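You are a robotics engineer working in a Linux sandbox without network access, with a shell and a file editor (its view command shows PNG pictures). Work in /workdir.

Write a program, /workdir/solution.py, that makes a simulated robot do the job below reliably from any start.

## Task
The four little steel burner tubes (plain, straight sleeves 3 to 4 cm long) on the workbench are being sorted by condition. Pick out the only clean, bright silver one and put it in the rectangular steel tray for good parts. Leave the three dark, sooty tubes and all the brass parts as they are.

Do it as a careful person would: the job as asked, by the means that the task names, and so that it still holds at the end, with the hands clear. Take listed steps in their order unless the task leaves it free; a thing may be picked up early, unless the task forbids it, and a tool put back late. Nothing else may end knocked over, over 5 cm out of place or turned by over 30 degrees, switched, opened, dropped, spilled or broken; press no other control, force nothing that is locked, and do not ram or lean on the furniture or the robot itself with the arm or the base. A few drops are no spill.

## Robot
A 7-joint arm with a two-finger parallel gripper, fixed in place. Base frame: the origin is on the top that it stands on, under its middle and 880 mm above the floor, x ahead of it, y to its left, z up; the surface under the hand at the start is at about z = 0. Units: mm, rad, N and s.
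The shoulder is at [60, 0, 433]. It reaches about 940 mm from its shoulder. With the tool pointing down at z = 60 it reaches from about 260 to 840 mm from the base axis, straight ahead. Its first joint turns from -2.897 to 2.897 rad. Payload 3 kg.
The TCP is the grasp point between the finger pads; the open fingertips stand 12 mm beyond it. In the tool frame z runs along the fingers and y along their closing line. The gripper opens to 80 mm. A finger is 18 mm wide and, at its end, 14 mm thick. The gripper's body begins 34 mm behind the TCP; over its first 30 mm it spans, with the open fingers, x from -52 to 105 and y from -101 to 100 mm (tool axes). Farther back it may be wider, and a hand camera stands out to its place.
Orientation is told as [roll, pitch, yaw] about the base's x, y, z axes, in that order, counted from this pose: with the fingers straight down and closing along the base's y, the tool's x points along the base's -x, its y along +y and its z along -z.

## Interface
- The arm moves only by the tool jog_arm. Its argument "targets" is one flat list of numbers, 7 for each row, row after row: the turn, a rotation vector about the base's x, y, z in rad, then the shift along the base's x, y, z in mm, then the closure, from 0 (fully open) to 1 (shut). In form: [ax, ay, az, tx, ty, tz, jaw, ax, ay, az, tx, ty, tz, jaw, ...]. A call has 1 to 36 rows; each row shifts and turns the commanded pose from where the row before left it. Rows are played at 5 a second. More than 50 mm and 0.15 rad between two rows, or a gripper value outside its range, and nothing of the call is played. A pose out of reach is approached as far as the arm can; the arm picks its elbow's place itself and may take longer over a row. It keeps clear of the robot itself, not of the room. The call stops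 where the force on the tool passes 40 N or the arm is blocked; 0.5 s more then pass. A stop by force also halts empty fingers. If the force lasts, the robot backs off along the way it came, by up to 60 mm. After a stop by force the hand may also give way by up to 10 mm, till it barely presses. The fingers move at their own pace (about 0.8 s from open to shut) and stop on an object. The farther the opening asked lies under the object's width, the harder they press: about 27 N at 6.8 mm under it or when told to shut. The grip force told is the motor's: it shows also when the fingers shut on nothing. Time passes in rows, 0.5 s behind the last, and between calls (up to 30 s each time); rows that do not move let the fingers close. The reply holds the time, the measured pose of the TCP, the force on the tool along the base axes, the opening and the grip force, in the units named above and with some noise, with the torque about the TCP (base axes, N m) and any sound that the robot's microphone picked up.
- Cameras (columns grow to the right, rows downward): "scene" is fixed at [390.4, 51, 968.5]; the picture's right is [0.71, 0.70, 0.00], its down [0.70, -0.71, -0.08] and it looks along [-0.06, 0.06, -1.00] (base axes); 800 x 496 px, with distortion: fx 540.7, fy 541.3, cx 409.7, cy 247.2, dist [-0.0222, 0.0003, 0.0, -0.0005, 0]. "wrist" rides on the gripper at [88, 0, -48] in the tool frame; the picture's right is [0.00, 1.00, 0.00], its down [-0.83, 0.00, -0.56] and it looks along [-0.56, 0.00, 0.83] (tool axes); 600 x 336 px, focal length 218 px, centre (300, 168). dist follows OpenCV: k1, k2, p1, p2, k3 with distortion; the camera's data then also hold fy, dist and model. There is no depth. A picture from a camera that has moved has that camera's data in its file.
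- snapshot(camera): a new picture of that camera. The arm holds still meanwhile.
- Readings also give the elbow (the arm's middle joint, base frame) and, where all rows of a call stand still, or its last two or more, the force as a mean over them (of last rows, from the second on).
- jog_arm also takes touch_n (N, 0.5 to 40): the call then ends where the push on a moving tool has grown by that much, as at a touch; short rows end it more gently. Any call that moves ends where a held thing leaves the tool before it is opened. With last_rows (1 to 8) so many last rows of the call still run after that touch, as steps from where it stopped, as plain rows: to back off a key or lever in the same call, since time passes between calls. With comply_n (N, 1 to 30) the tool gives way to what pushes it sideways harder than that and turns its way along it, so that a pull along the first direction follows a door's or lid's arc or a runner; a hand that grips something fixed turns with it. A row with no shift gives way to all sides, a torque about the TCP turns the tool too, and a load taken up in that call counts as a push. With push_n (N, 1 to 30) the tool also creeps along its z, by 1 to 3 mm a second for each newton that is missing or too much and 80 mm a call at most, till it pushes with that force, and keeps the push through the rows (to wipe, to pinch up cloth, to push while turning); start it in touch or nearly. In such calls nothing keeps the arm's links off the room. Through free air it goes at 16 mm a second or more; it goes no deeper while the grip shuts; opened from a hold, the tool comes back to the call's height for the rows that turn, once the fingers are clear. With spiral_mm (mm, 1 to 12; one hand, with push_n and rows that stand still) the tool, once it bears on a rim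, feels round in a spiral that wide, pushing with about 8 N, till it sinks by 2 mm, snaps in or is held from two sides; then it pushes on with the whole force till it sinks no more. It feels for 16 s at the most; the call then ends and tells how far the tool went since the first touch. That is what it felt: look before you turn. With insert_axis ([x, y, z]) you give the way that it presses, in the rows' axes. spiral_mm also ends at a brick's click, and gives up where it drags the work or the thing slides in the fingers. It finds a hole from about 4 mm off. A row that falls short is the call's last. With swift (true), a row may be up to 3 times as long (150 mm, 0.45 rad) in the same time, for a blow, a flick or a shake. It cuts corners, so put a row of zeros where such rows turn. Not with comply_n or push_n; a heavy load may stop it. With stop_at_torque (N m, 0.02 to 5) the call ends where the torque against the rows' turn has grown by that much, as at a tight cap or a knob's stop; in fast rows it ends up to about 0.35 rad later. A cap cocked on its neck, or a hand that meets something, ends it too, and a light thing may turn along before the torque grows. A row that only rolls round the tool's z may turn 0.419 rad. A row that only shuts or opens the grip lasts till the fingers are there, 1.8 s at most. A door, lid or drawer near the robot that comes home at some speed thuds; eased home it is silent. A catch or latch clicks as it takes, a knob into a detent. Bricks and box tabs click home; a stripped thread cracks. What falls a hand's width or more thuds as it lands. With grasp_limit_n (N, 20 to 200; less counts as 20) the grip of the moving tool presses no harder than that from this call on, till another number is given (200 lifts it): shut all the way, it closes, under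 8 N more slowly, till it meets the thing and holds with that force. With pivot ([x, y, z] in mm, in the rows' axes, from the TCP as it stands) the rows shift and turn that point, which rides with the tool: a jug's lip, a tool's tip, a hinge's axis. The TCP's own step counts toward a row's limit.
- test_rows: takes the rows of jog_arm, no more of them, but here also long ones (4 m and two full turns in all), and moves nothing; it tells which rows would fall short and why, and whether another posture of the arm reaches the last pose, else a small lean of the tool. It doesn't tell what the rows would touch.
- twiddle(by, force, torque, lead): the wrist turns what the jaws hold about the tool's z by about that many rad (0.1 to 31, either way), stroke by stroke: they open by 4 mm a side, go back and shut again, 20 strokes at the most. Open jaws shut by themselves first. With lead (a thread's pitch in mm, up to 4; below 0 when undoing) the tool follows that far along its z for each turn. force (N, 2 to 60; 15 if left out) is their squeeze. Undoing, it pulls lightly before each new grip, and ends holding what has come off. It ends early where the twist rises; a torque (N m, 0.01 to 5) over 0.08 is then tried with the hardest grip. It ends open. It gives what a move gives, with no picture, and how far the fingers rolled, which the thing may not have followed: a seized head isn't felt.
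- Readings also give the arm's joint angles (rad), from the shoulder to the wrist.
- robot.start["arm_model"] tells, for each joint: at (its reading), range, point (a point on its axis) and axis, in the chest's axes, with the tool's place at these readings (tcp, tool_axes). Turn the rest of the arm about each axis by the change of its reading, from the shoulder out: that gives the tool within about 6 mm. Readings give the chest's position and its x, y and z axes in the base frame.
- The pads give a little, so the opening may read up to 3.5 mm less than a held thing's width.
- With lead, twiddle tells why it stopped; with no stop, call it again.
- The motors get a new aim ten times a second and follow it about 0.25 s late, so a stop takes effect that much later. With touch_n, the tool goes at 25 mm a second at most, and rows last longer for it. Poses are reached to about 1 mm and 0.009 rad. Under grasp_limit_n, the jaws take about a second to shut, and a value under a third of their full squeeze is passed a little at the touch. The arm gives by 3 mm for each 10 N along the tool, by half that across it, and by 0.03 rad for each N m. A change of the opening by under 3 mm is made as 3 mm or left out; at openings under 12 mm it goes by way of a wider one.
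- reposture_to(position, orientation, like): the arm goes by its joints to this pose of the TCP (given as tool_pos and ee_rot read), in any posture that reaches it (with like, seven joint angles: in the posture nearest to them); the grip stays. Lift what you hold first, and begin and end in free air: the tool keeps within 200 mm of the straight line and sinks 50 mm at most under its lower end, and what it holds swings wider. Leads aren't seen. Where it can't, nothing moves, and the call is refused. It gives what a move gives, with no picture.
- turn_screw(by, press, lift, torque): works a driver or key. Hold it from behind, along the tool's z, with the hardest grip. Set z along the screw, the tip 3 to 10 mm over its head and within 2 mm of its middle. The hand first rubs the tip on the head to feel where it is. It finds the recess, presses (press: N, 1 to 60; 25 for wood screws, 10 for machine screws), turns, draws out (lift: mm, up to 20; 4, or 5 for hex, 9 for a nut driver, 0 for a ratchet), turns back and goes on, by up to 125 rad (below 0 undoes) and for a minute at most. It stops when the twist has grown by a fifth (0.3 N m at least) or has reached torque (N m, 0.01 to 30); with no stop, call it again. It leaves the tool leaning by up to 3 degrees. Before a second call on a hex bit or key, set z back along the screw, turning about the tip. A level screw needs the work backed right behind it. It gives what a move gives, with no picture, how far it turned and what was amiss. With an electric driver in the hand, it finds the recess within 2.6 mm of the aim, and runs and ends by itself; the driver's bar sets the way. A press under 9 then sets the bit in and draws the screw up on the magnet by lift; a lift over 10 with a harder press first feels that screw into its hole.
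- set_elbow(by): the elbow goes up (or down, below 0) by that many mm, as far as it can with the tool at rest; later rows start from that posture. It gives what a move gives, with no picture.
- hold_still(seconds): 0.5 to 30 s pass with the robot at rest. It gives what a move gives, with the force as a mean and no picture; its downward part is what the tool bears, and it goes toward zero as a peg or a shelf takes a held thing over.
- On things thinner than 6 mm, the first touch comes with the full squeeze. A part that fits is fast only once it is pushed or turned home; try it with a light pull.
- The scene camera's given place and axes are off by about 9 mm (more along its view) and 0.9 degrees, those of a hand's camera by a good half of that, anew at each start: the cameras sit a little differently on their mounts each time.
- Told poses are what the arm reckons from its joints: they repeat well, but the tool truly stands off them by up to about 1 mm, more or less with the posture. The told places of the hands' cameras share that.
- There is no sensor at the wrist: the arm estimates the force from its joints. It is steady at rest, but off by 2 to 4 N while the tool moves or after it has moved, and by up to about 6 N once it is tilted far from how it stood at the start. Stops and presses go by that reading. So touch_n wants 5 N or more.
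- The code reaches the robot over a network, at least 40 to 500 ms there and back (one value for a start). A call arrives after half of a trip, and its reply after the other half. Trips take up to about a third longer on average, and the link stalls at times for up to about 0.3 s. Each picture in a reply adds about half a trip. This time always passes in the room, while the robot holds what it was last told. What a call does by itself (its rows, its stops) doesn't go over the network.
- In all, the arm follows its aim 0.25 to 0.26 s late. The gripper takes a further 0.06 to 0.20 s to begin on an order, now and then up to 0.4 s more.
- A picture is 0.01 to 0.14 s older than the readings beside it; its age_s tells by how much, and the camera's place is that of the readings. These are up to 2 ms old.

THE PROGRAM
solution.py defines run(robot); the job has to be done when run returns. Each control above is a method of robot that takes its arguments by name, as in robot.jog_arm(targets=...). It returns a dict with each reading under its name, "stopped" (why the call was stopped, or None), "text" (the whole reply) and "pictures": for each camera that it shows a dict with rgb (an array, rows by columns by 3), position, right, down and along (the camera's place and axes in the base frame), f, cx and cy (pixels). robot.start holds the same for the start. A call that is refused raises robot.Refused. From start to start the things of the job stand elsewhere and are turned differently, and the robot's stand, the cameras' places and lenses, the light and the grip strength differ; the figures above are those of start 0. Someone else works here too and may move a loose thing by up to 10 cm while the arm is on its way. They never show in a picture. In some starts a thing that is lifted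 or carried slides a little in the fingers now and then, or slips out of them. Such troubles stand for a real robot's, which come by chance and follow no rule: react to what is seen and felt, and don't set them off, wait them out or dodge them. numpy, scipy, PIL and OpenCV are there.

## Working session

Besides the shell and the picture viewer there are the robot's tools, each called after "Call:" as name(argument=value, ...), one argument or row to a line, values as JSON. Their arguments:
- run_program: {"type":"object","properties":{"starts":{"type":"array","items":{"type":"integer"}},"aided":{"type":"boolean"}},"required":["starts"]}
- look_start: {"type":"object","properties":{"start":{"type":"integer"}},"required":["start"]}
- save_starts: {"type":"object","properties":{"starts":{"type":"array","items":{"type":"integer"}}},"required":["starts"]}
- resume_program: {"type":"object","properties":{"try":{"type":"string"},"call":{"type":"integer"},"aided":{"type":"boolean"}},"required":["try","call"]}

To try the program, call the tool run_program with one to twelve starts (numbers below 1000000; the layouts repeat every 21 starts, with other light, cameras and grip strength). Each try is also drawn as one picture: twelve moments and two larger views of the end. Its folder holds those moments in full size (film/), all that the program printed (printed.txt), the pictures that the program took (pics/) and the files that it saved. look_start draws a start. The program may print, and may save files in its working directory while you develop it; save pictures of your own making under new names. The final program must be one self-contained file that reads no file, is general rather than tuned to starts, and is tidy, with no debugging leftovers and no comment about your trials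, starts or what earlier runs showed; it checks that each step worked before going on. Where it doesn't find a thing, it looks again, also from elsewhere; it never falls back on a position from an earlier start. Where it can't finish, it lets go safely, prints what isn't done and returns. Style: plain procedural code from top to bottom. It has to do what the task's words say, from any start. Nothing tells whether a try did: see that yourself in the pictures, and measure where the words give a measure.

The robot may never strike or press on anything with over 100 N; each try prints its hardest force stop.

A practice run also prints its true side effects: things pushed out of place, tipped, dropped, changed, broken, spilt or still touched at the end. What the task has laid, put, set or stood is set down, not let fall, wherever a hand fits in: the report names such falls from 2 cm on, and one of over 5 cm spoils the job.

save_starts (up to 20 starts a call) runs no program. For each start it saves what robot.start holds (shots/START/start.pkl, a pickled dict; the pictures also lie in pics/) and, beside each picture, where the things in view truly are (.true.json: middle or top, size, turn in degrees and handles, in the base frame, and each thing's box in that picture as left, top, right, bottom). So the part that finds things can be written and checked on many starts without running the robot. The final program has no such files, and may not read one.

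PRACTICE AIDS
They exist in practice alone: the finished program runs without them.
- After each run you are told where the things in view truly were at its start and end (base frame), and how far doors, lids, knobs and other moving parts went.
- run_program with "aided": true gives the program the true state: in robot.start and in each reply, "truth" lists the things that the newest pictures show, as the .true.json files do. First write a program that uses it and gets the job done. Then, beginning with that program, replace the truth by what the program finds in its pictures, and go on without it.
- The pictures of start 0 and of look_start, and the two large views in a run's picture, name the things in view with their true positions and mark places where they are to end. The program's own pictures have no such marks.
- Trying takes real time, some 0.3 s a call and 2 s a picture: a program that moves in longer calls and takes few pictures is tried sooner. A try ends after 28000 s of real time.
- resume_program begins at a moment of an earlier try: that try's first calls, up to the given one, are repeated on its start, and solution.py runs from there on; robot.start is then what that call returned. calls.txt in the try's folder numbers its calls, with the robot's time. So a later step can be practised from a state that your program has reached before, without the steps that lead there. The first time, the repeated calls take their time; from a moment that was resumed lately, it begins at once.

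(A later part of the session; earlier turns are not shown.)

```bash
cd /workdir && cp dev/clean.py solution.py && wc -l solution.py && cat solution.py
```

```text
585 solution.py
"""Pick out the clean, bright burner tube and set it down in the steel parts tray.

Lengths are in mm and angles in rad, in the base frame. A thing found in a picture is a dict
with its level place ("at"), the heading of its long side ("angle") and a "score" from 0 to 1.
The dict "arm" holds the robot, its latest reading, the jaws' closure, the wrist camera's measured
error, the trail along which the tube was carried and the poses at which the arm met something.
"""
import contextlib
import itertools

import cv2
import numpy as np
from scipy.spatial.transform import Rotation

TUBE_RADIUS = 6.0
TUBE_LENGTH = 42.0
TRAY_HALF = np.array([83.5, 56.0])
TRAY_RIM = 22.0
TRAY_FLOOR = 4.0
TRAY_WALL = 15.0

SHOULDER = np.array([60.0, 0.0])
MOUNT_PLATE = np.array([[-200.0, -135.0], [145.0, 218.0]])
HAND_CORNERS = [(-105, -22), (-105, 22), (-32, 32), (-25, 101), (25, 101), (52, 0), (25, -101), (-25, -101), (-32, -32)]
HAND_OUTLINE = np.linspace(HAND_CORNERS, np.roll(HAND_CORNERS, 1, axis=0), 8).reshape(-1, 2)
MIDDLE_OF_REACH = np.array([450.0, 0.0])

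TRAVEL_HEIGHT = 330.0
LOOK_HEIGHT = 200.0
APPROACH_HEIGHT = 75.0
CARRY_HEIGHT = 55.0
CREEP_HEIGHT = 24.0
GRASP_HEIGHT = 13.6  # the fingertips stay just above the bench
YAW_RANGE = (-1.2, 3.5)
PLACING_YAW = np.pi / 2  # turns the hand's narrow back to the fixtures behind the tray
ATTEMPTS = 8


# ---------------------------------------------------------------- geometry and pictures

def heading(angle):
    return np.array([np.cos(angle), np.sin(angle)])


def bearing_of(vector):
    return np.arctan2(vector[1], vector[0])


def axes(angle):
    """Rows: the level directions along and across that heading."""
    return np.array([heading(angle), heading(angle + np.pi / 2)])


def distance(first, second):
    return np.linalg.norm(first["at"] - second["at"])


def nearest_half_turn(angle, target):
    return target + (angle - target + np.pi / 2) % np.pi - np.pi / 2


def ramp(value, zero, one):
    return np.clip((value - zero) / (one - zero), 0, 1)


def blurred(image, sigma):
    return cv2.GaussianBlur(image, (0, 0), sigma)


def project(picture, level, height):
    """The columns and rows at which the picture shows those level places at that height."""
    rays = np.insert(level, 2, height, axis=-1) - picture["position"]
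    depth = np.maximum(rays @ picture["along"], 1.0)
    u = np.clip(rays @ picture["right"] / depth, -1.5, 1.5)
    v = np.clip(rays @ picture["down"] / depth, -1.5, 1.5)
    k1, k2, p1, p2, k3 = picture.get("dist", np.zeros(5))
    rr = u * u + v * v
    gain = np.maximum(1 + rr * (k1 + rr * (k2 + rr * k3)), 0.7)
    u, v = (u * gain + 2 * p1 * u * v + p2 * (rr + 2 * u * u),
            v * gain + 2 * p2 * u * v + p1 * (rr + 2 * v * v))
    return np.float32([picture["cx"] + picture["f"] * u, picture["cy"] + picture.get("fy", picture["f"]) * v])


def top_view(picture, centre, half, height, step, angle=0.0):
    """Log colours of a square of the level plane at that height, and where the picture shows it."""
    size = 2 * round(half / step) + 1
    ticks = (np.arange(2 * size) - size + 0.5) * step / 2
    column, row = project(picture, centre + np.dstack(np.meshgrid(ticks, ticks)) @ axes(angle), height)
    view = cv2.remap(np.float32(picture["rgb"]), column, row, cv2.INTER_LINEAR, borderMode=cv2.BORDER_REPLICATE)
    seen = cv2.remap(picture["clear"], column, row, cv2.INTER_NEAREST)
    return np.log(cv2.resize(view, (size, size), interpolation=cv2.INTER_AREA) + 8), seen[::2, ::2]


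def best_fits(rate, image, centre, step, angles, count):
    """The best distinct places and headings in a top view; rate() scores things that head right."""
    middle = len(image) // 2
    outside = np.hypot(*(np.indices(image.shape[:2]) - middle)) > middle
    fits = []
    for angle in angles:
        turn = cv2.getRotationMatrix2D((middle, middle), np.degrees(angle), 1)
        scores = rate(cv2.warpAffine(image, turn, image.shape[:2]))
        scores[outside] = -1
        for _ in range(count):
            _, score, _, pixel = cv2.minMaxLoc(scores)
            at = centre + step * (np.array(pixel) - middle) @ axes(angle)
            fits.append({"at": at, "angle": angle, "score": score})
            cv2.circle(scores, pixel, int(20 / step), -1, -1)
    kept = []
    for fit in sorted(fits, key=lambda fit: -fit["score"]):
        if len(kept) < count and all(distance(fit, other) > 20 for other in kept):
            kept.append(fit)
    return kept


def best_of(fits, least_score):
    return max((fit for fit in fits if fit["score"] >= least_score), key=lambda fit: fit["score"], default=None)


# ---------------------------------------------------------------- finding the tray

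def strip_mean(image, step, size, offset):
    """For each pixel, the mean over a strip of that size which lies at that offset from it."""
    mean = cv2.blur(image, tuple(2 * int(side / step / 2) + 1 for side in size))
    shift = np.float32([[1, 0, -offset[0] / step], [0, 1, -offset[1] / step]])
    return cv2.warpAffine(mean, shift, image.shape[:2])


def rate_tray(image, step):
    """How well the rim fits: four thin bright lines, with even steel inside and green mat outside."""
    grey, pink, seen = np.moveaxis(blurred(image, 0.6), 2, 0)
    slopes = [abs(np.gradient(grey, axis=1 - axis)) for axis in (0, 1)]
    sides = []
    for axis, (normal, tangent) in enumerate([np.eye(2), np.eye(2)[::-1]]):
        before, on, after = (strip_mean(grey, step, 8 * tangent, shift * normal) for shift in (-4, 0, 4))
        ridge = ramp(on - np.maximum(before, after), 0, 0.07)
        edge = ramp(slopes[axis] - 3 * slopes[1 - axis], 0.005, 0.04)
        line = sum(cv2.dilate(cue, np.ones((1 + 2 * tangent).astype(int))) for cue in (ridge, edge))
        before, after = (strip_mean(pink, step, (8, 8), shift * normal) for shift in (-7, 7))
        for way in (-1, 1):
            rim = seen * (line + ramp(way * (before - after), 0.005, 0.04)) / 3
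            sides.append(strip_mean(rim, step, (2 * TRAY_HALF - 24) * tangent, way * TRAY_HALF * normal))
    rough = ramp(abs(grey - blurred(grey, 3 / step)), 0, 0.08) * seen
    return np.mean(np.sqrt(np.maximum(sides, 0)), axis=0) ** 2 * (1 - strip_mean(rough, step, (120, 65), (0, 0)) ** 2)


def find_tray(picture, centre, half, least_score, height_errors=(0,)):
    step = 2
    fits = []
    for error in height_errors:
        view, seen = top_view(picture, centre, half, TRAY_RIM + error, step)
        image = np.dstack([view.mean(axis=2), view @ np.float32([0.5, -1, 0.5]), seen])
        fits += best_fits(lambda turned: rate_tray(turned, step), image, centre, step, np.radians(range(0, 180, 3)), 1)
    return best_of(fits, least_score)


def inside(tray, at, margin):
    """Whether that place, or each of several, lies so far within the tray's rim."""
    return (abs((at - tray["at"]) @ axes(tray["angle"]).T) < TRAY_HALF - margin).all(axis=-1)


def without_tray(picture, tray):
    """The picture with the tray painted over like the mat, so that a tube next to it stands out."""
    rim = tray and find_tray(picture, tray["at"], 150, 0.3)
    if rim is None:
        return picture
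    masks = np.zeros((2, *picture["clear"].shape), np.uint8)
    for mask, border in zip(masks, (4, 30)):
        corners = rim["at"] + ((TRAY_HALF + border) * [(1, 1), (1, -1), (-1, -1), (-1, 1)]) @ axes(rim["angle"])
        cv2.fillPoly(mask, [np.int32(project(picture, corners, TRAY_RIM).T.round()).copy()], 1)
    rgb = np.array(picture["rgb"])
    rgb[masks[0] > 0] = np.median(rgb[masks[1] > masks[0]], axis=0)
    return dict(picture, rgb=rgb)


# ---------------------------------------------------------------- finding the tube

def tones(view, step):
    """Local contrast in brightness, yellowness and pinkness."""
    red, green, blue = np.moveaxis(view, 2, 0)
    fine = blurred(np.dstack([(red + green + blue) / 3, 2 * (red - blue), 2 * (red + blue) - 4 * green]), 1 / step)
    return fine - blurred(fine, 8 / step)


def tube_pattern(step):
    """Tones of a clean tube on the mat, from the log colours of its shadow, sleeve and brass collar."""
    middle = int(60 / step)
    size = 2 * middle + 1
    across, along = (np.indices((4 * size, 4 * size)) - 2 * size + 0.5) * step / 4
    sketch = np.zeros((4 * size, 4 * size, 3), np.float32)
    sketch[(abs(along) < 22) & (abs(across) < 7)] = (-0.2, -0.24, -0.24)
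    sketch[(abs(along) < 20) & (abs(across) < 4.5)] = (0.5, 0.47, 0.55)
    sketch[(abs(along - 18) < 3) & (abs(across) < 4.5)] = (0.4, 0.25, -0.1)
    sketch = blurred(cv2.resize(sketch, (size, size), interpolation=cv2.INTER_AREA), 1 / step)
    columns, rows = 28 // step, 19 // step
    return tones(sketch, step)[middle - rows:middle + rows + 1, middle - columns:middle + columns + 1]


def likeness(image, pattern):
    """Normalised correlation of the pattern with the image around each pixel."""
    product = sum(cv2.filter2D(image[..., tone], -1, pattern[..., tone]) for tone in range(3))
    energy = cv2.boxFilter((image ** 2).sum(axis=2), -1, pattern.shape[1::-1], normalize=False)
    own = (pattern ** 2).sum()
    return product / np.sqrt(own * (energy + 0.1 * own))


def tube_fits(picture, centre, half, step, angles, count):
    view, seen = top_view(picture, centre, half, TUBE_RADIUS, step)
    image, pattern = tones(view, step) * seen[..., None], tube_pattern(step)
    return best_fits(lambda turned: likeness(turned, pattern), image, centre, step, angles, count)


def refit_tube(picture, tube):
    return tube_fits(picture, tube["at"], 40, 1, tube["angle"] + np.radians(range(-9, 10, 3)), 1)[0]


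def cleanness(picture, tube):
    """Near 1 for a tube that is bright over its whole width; low for a glint on soot, and for brass."""
    view, seen = top_view(picture, tube["at"], 24, TUBE_RADIUS, 1, tube["angle"])
    ticks = np.arange(-24, 25)
    flanks = abs(ticks) >= 12
    sleeve = np.ix_(abs(ticks) <= 3, abs(ticks + 2) <= 13)
    collar = np.ix_(abs(ticks) <= 3, ticks >= 14)
    view = view - np.median(view[flanks], axis=0)
    grey, yellow = view.mean(axis=2), view[..., 0] - view[..., 2]
    shaped = ramp(tube["score"], 0.25, 0.75)
    bright = ramp(np.percentile(grey[sleeve], 30), 0.05, 0.3)
    silver = ramp(np.median(yellow[sleeve]), 0.2, 0.05)
    bare_collar = ramp(yellow[collar].mean(axis=0).max(), -0.05, 0.2)
    on_even_ground = ramp(abs(grey[flanks]).mean(), 0.5, 0.05)
    return shaped * bright * silver * bare_collar * on_even_ground * seen[sleeve].min()


def find_clean_tube(picture, centre, half, tray):
    """The cleanest tube outside the tray, or None."""
    picture = without_tray(picture, tray)
    rough = tube_fits(picture, centre, half, 2, np.radians(range(0, 360, 12)), 20)
    tubes = [refit_tube(picture, tube) for tube in rough]
    return best_of([dict(tube, score=cleanness(picture, tube)) for tube in tubes], 0.36)


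def rate_tube_on_steel(image):
    """How much darker, in blue, a patch of a tube's size is than the steel on each of its four sides."""
    blue, seen = np.moveaxis(image, 2, 0)
    sides = [strip_mean(blue, 1, size, way * np.array(offset))
             for size, offset in (((40, 4), (0, 10)), ((4, 12), (27, 0))) for way in (-1, 1)]
    return (np.min(sides, axis=0) - strip_mean(blue, 1, (40, 12), (0, 0))) * seen


def find_tube_in_tray(picture, tray):
    view, seen = top_view(picture, tray["at"], 120, TRAY_FLOOR + TUBE_RADIUS, 1)
    image = np.dstack([view[..., 2], seen])
    fits = best_fits(rate_tube_on_steel, image, tray["at"], 1, np.radians(range(0, 180, 10)), 12)
    return best_of([fit for fit in fits if inside(tray, fit["at"], TRAY_WALL)], 0.05)


def clutter_around(picture, tube):
    """Level points near the tube, 2 mm apart, where something other than the bare mat is seen."""
    view, seen = top_view(picture, tube["at"], 170, TUBE_RADIUS, 2)
    grey = view.mean(axis=2)
    busy = (blurred((blurred(grey, 0.6) - blurred(grey, 1.5)) ** 2, 1) > 0.05 ** 2) & (seen > 0)
    offsets = 2.0 * (np.argwhere(busy)[:, ::-1] - len(grey) // 2)
    return tube["at"] + offsets[(abs(offsets @ axes(tube["angle"]).T) > (27, 12)).any(axis=1)]


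def covered(clutter, at, angle, half):
    """The share of that rectangle which holds clutter."""
    return (abs((clutter - at) @ axes(angle).T) < half).all(axis=1).sum() / np.prod(half)


# ---------------------------------------------------------------- moving and looking

def pose(arm):
    """The tool's level place, height and yaw."""
    x, y, z = arm["reading"]["tool_pos"]
    return np.array([x, y]), z, (arm["reading"]["ee_rot"][2] + 2) % (2 * np.pi) - 2


def require(condition, trouble):
    if not condition:
        raise RuntimeError(trouble)


def require_free(arm, condition, trouble):
    """Like require, but notes the pose as a bump, so that the next attempt goes another way."""
    if not condition:
        at, _, yaw = pose(arm)
        arm["bumps"].append((at, yaw))
        raise RuntimeError(trouble)


def within_reach(at, height):
    """That place, or the nearest one far enough from the shoulder for the elbow to fold to it."""
    least = 88 + np.sqrt(max(230 ** 2 - (height - 226) ** 2, 0))
    return SHOULDER + (at - SHOULDER) * max(1, least / np.linalg.norm(at - SHOULDER))


def mount_gap(at, yaw):
    """The level gap between the hand and the plate that the robot is mounted on."""
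    outline = at + HAND_OUTLINE @ axes(yaw)
    return np.maximum(MOUNT_PLATE[0] - outline, outline - MOUNT_PLATE[1]).max(axis=1).min()


def move(arm, at, height, yaw, pitch=0.0, step=40.0, **guard):
    """Go to a pose in rows of that length, keeping round the robot's base. True if it got there."""
    start_at, start_height, start_yaw = pose(arm)
    start = np.array([*start_at, start_height, *arm["reading"]["ee_rot"][:2], start_yaw])
    goal = np.array([*within_reach(at, height), height, 0.0, pitch, yaw])
    for count in range(1, 200):
        path = np.linspace(start, goal, count + 1)
        path[1:, :2] = [within_reach(point[:2], point[2]) for point in path[1:]]
        turns = Rotation.from_euler("xyz", path[:, 3:])
        rows = np.hstack([(turns[1:] * turns[:-1].inv()).as_rotvec(), np.diff(path[:, :3], axis=0)])
        if np.linalg.norm(rows[:, :3], axis=1).max() <= 0.14 and np.linalg.norm(rows[:, 3:], axis=1).max() <= step:
            break
    rows = np.column_stack([rows, np.full(count, arm["closure"])])
    for first in range(0, count, 36):
        arm["reading"] = arm["robot"].jog_arm(targets=rows[first:first + 36].ravel().tolist(), **guard)
        if arm["reading"]["stopped"]:
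            return False
        if np.linalg.norm(arm["reading"]["tool_pos"] - path[min(first + 36, count), :3]) > 5:
            return False
    return abs(pose(arm)[2] - yaw) < 0.05


def rise(arm, height):
    at, now, yaw = pose(arm)
    return now > height - 5 or move(arm, at, height, yaw)


def travel(arm, at, yaw, pitch=0.0):
    """Go up and across, over everything that stands on the bench."""
    return rise(arm, TRAVEL_HEIGHT) and move(arm, at, TRAVEL_HEIGHT, yaw, pitch)


def go_above(arm, at, yaw):
    """Travel there and set the elbow upright, so that the forearm won't stand out sideways low down."""
    require(travel(arm, at, yaw), "the arm did not get across the bench")
    at = pose(arm)[0]
    bearing = bearing_of(at - SHOULDER)
    with contextlib.suppress(arm["robot"].Refused):
        arm["reading"] = arm["robot"].reposture_to(position=[*at, TRAVEL_HEIGHT], orientation=[0.0, 0.0, yaw],
                                                   like=[bearing, 0.0, 0.0, 2.5, 0.0, 0.8, bearing - yaw])


def feel_down(arm, at, lowest, yaw):
    """Lower the tool, creeping at the end, and stop at a touch. Gives the height reached."""
    if move(arm, at, CREEP_HEIGHT, yaw, step=3, touch_n=7):
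        move(arm, at, lowest, yaw, step=0.6, touch_n=5)
    return pose(arm)[1]


def set_jaws(arm, opening):
    closures = np.linspace(1 - arm["reading"]["gripper_width"] / 80, 1 - opening / 80, 4)[1:].clip(0, 1)
    arm["closure"] = closures[-1]
    arm["reading"] = arm["robot"].jog_arm(targets=np.column_stack([np.zeros((3, 6)), closures]).ravel().tolist())


def release(arm):
    set_jaws(arm, min(arm["reading"]["gripper_width"] + 13, 80))


def holds_tube(arm):
    return arm["closure"] == 1 and arm["reading"]["gripper_width"] > TUBE_RADIUS


def look(arm, camera):
    """A new picture with a mask of its clear part; the wrist camera's is set right for its mount."""
    picture = dict(arm["robot"].snapshot(camera=camera)["pictures"][camera])
    picture["clear"] = np.ones(picture["rgb"].shape[:2], np.float32)
    if camera == "wrist":
        picture["position"] = picture["position"] - np.append(arm["camera_error"] @ axes(pose(arm)[2]), 0)
        span = 0.2 + arm["reading"]["gripper_width"] / 190
        fingers = picture["f"] * np.array([(-span, 0.2), (span, 0.2), (span + 0.35, 0.8), (-span - 0.35, 0.8)])
        cv2.fillPoly(picture["clear"], [np.int32(fingers + (picture["cx"], picture["cy"]))], 0)
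    return picture


def look_down_at(arm, at, yaw):
    """A wrist picture from above that place, leaning back where the arm can't get right over it."""
    beyond = (within_reach(at, LOOK_HEIGHT) - at) @ heading(yaw)
    require(move(arm, at, LOOK_HEIGHT, yaw, 0.5 * ramp(beyond, 30, 160)), "the arm did not get to its viewpoint")
    return look(arm, "wrist")


# ---------------------------------------------------------------- the steps of the job

def overviews(arm, attempt):
    """Pictures of the bench: from the fixed camera with the arm swung aside, and from the wrist."""
    views = [("scene", -0.85, 450), ("wrist", 0.5, 430), ("wrist", 0.0, 460), ("wrist", 0.0, 640), ("wrist", 0.35, 580)]
    first = max(attempt - 2, 0) % len(views)
    for camera, bearing, radius in views[first:] + views[:first]:
        if travel(arm, radius * heading(bearing), 0.0, 0.45 if camera == "wrist" else 0.0):
            yield look(arm, camera)


def tube_is_in_tray(arm, tray):
    """Look into the tray from above, from a second side if need be."""
    for yaw in (PLACING_YAW, PLACING_YAW - np.pi / 2):
        picture = look_down_at(arm, tray["at"], yaw)
        rim = find_tray(picture, tray["at"], 240, 0.55, (-6, 0, 6))
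        if rim and find_tube_in_tray(picture, rim):
            return True
        tray = rim or tray
    return False


def survey(arm, attempt):
    """The tray and the clean tube; the tube is None if it already lies in the tray."""
    tray = tube = None
    may_be_at_tray = attempt > 0
    for picture in overviews(arm, attempt):
        tray = tray or find_tray(picture, MIDDLE_OF_REACH, 500, 0.56)
        tube = tube or find_clean_tube(picture, MIDDLE_OF_REACH, 500, tray)
        if tray and not tube and may_be_at_tray:
            may_be_at_tray = False
            go_above(arm, tray["at"], PLACING_YAW)
            if tube_is_in_tray(arm, tray):
                return tray, None
            tube = find_clean_tube(look_down_at(arm, tray["at"], PLACING_YAW), tray["at"], 200, tray)
        if tray and tube:
            return tray, tube
    raise RuntimeError("the clean tube was not found" if tray else "the tray was not found")


def inspect_tube(arm, tube, tray):
    """Confirm the tube from close by. Views a quarter turn apart cancel the camera's mounting error."""
    yaw = nearest_half_turn(tube["angle"], 1.2)
    side = yaw - np.copysign(np.pi / 2, yaw - np.pi / 4)
    go_above(arm, tube["at"], yaw)
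    sightings = []
    for view_yaw in (yaw, side, yaw):
        picture = look_down_at(arm, tube["at"], view_yaw)
        sighting = find_clean_tube(picture, tube["at"], 170, tray)
        if sighting:
            tube = dict(sighting, picture=picture, view_yaw=view_yaw)
            sightings.append(tube)
    require(best_of(sightings, 0.5), "no clean tube was seen from close by")
    error = np.zeros(2)
    if len(sightings) == 3:
        require(distance(sightings[0], tube) < 5, "the tube moved while it was being measured")
        error = np.linalg.solve((axes(yaw) - axes(side)).T, tube["at"] - sightings[1]["at"])
        require(np.linalg.norm(error) < 30, "the views of the tube disagree")
    arm["camera_error"] = arm["camera_error"] + error
    shift = error @ axes(tube["view_yaw"])
    return dict(tube, at=tube["at"] - shift), clutter_around(tube["picture"], tube) - shift


def choose_grasp(tube, clutter, bumps):
    """The grasp with most room round the fingers: across the tube or, where that is hemmed in, by its ends."""
    axis = nearest_half_turn(tube["angle"], 1.2)
    along, across = axes(axis)
    grasps = []
    for skew, slide, opening in itertools.product((0, -0.3, 0.3, -0.6, 0.6), (0, -9, 9), (32, 22)):
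        at = tube["at"] + slide * along
        grasps.append({"entry": at, "at": at, "yaw": axis + skew, "opening": opening, "width": 2 * TUBE_RADIUS,
                       "cost": 0.15 * abs(skew) + 0.004 * abs(slide) - 0.003 * opening})
    for way in (-1, 0, 1):
        grasps.append({"entry": tube["at"] + 16 * way * across, "at": tube["at"] + 4 * way * across,
                       "yaw": axis + np.pi / 2, "opening": TUBE_LENGTH + 14, "width": TUBE_LENGTH, "cost": 0.1})
    options = []
    for grasp, flip in itertools.product(grasps, (0, -1, 1)):
        entry, yaw = grasp["entry"], grasp["yaw"] + flip * np.pi
        if YAW_RANGE[0] < yaw < YAW_RANGE[1]:
            cost = grasp["cost"] + 0.03 * abs(yaw - axis) + ramp(mount_gap(entry, yaw), 15, 0)
            cost += 2 * covered(clutter, entry, yaw, (12, grasp["opening"] / 2 + 15))
            cost += sum(np.linalg.norm(entry - place) < 12 and abs(np.sin(yaw - turn)) < 0.2 for place, turn in bumps)
            options.append(dict(grasp, yaw=yaw, cost=cost))
    return min(options, key=lambda option: option["cost"])


def carry(arm, at, yaw, **guard):
    """Take the held tube to that pose, low over the bench, and note the way back."""
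    arrived = move(arm, at, CARRY_HEIGHT, yaw, step=18, **guard)
    require(holds_tube(arm), "the tube slipped out of the fingers")
    require_free(arm, arrived, "the arm was stopped while carrying the tube")
    arm["trail"].append((at, yaw))


def pick_up(arm, tube, clutter):
    """Grip the tube after a last look at it, check the grip by its width and lift it a little."""
    grasp = choose_grasp(tube, clutter, arm["bumps"])
    entry, yaw = grasp["entry"], grasp["yaw"]
    for height in (2 * APPROACH_HEIGHT, APPROACH_HEIGHT):
        require_free(arm, move(arm, entry, height, yaw), "the hand did not get above the tube")
    picture = look(arm, "wrist")
    picture["clear"][:] = 1  # the tube shows between the open fingers
    again = refit_tube(picture, tube)
    require(again["score"] > 0.25 and distance(again, tube) < 20, "the tube is no longer where it was")
    set_jaws(arm, grasp["opening"])
    height = feel_down(arm, entry, GRASP_HEIGHT, yaw)
    require_free(arm, height < GRASP_HEIGHT + 2, "the hand met something before the fingers were round the tube")
    if (grasp["at"] != entry).any():
        move(arm, grasp["at"], GRASP_HEIGHT + 0.5, yaw, step=1, touch_n=7)
    set_jaws(arm, 0)
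    excess = arm["reading"]["gripper_width"] - grasp["width"]
    require(excess > -4, "the fingers missed the tube")
    require_free(arm, excess < 1.5, "the fingers closed on more than the tube")
    carry(arm, grasp["at"], yaw)


def choose_way_out(arm, clutter, tray):
    """A pose part of the way to the tray, reached over bare mat, clear of the mount and of any bump."""
    at, _, yaw = pose(arm)
    clutter = clutter[~inside(tray, clutter, -35)]
    length = min(120, np.linalg.norm(tray["at"] - at) / 2)
    options = []
    for veer, twist in itertools.product(np.linspace(-0.6, 0.6, 13), (0, -0.6, 0.6, -1.2)):
        bearing = bearing_of(tray["at"] - at) + veer
        via = np.array([*(at + length * heading(bearing)), yaw + twist])
        way = np.vstack([np.linspace([*at, yaw], via, 8)[1:], np.linspace(via, [*tray["at"], PLACING_YAW], 8)])
        cost = 0.02 * abs(veer) + 0.005 * abs(twist) + (not YAW_RANGE[0] < via[2] < YAW_RANGE[1])
        cost += sum(covered(clutter, (at + via[:2]) / 2, bearing, (length / 2 + 1, lane)) for lane in (30, 50))
        cost += 2 * ramp(min(mount_gap(point[:2], point[2]) for point in way), 25, -25)
        cost += sum(ramp(np.linalg.norm(way[4:, :2] - place, axis=1).min(), 60, 0) for place, _ in arm["bumps"])
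        options.append((cost, via[:2], via[2]))
    return min(options, key=lambda option: option[0])[1:]


def carry_over_tray(arm, tray, attempt):
    """Follow the tray until a close look shows it under the hand. Gives the tray."""
    least_score = max(0.29 - 0.03 * attempt, 0.2)  # the fingers hide much of the rim from so low
    guard = {}
    for stand_back in (15, 25, 5, 30, 15):
        carry(arm, tray["at"] - stand_back * heading(PLACING_YAW), PLACING_YAW, **guard)
        guard = {"touch_n": 12}
        rim = find_tray(look(arm, "wrist"), tray["at"], 240, least_score, (-12, -6, 0, 6, 12))
        if rim and distance(rim, tray) < 12:
            return rim
        if rim and distance(rim, tray) < 150:
            tray = rim
    raise RuntimeError("the tray is no longer where it was")


def set_down(arm):
    """Lower the held tube and let go of it, but only once it rests near the bench's level."""
    at, _, yaw = pose(arm)
    for _ in range(3):
        height = feel_down(arm, at, GRASP_HEIGHT - 4, yaw)
        if (arm["reading"]["stopped"] and height < CREEP_HEIGHT + 4) or not holds_tube(arm):
            release(arm)
            return rise(arm, APPROACH_HEIGHT)
    return False


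def let_go(arm):
    """Put a tube that is still held back where it lay, and open the hand clear of the bench."""
    while holds_tube(arm) and arm["trail"]:
        at, yaw = arm["trail"].pop()
        move(arm, at, CARRY_HEIGHT, yaw, step=18)
    arm["trail"].clear()
    if holds_tube(arm) and pose(arm)[1] > GRASP_HEIGHT + 3:
        set_down(arm)
    if holds_tube(arm):
        release(arm)
    rise(arm, APPROACH_HEIGHT)
    rise(arm, LOOK_HEIGHT)
    set_jaws(arm, 80)


def do_job(arm, attempt):
    tray, tube = survey(arm, attempt)
    if tube is None:
        return
    tube, clutter = inspect_tube(arm, tube, tray)
    pick_up(arm, tube, clutter)
    carry(arm, *choose_way_out(arm, clutter, tray))
    tray = carry_over_tray(arm, tray, attempt)
    carry(arm, tray["at"], PLACING_YAW, touch_n=12)
    require(set_down(arm), "the tube did not come to rest on the tray's floor")
    set_jaws(arm, 80)
    require(tube_is_in_tray(arm, tray), "the tube was not seen in the tray")


def run(robot):
    arm = {"robot": robot, "reading": robot.start, "closure": 0.0, "camera_error": np.zeros(2),
           "trail": [], "bumps": []}
    for attempt in range(ATTEMPTS):
        try:
            do_job(arm, attempt)
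            print("Done: the clean tube lies in the tray.")
            return
        except (RuntimeError, robot.Refused) as trouble:
            print(f"Attempt {attempt + 1}: {trouble}.")
            let_go(arm)
    print("Not done: the clean tube was not seen to lie in the tray.")
```

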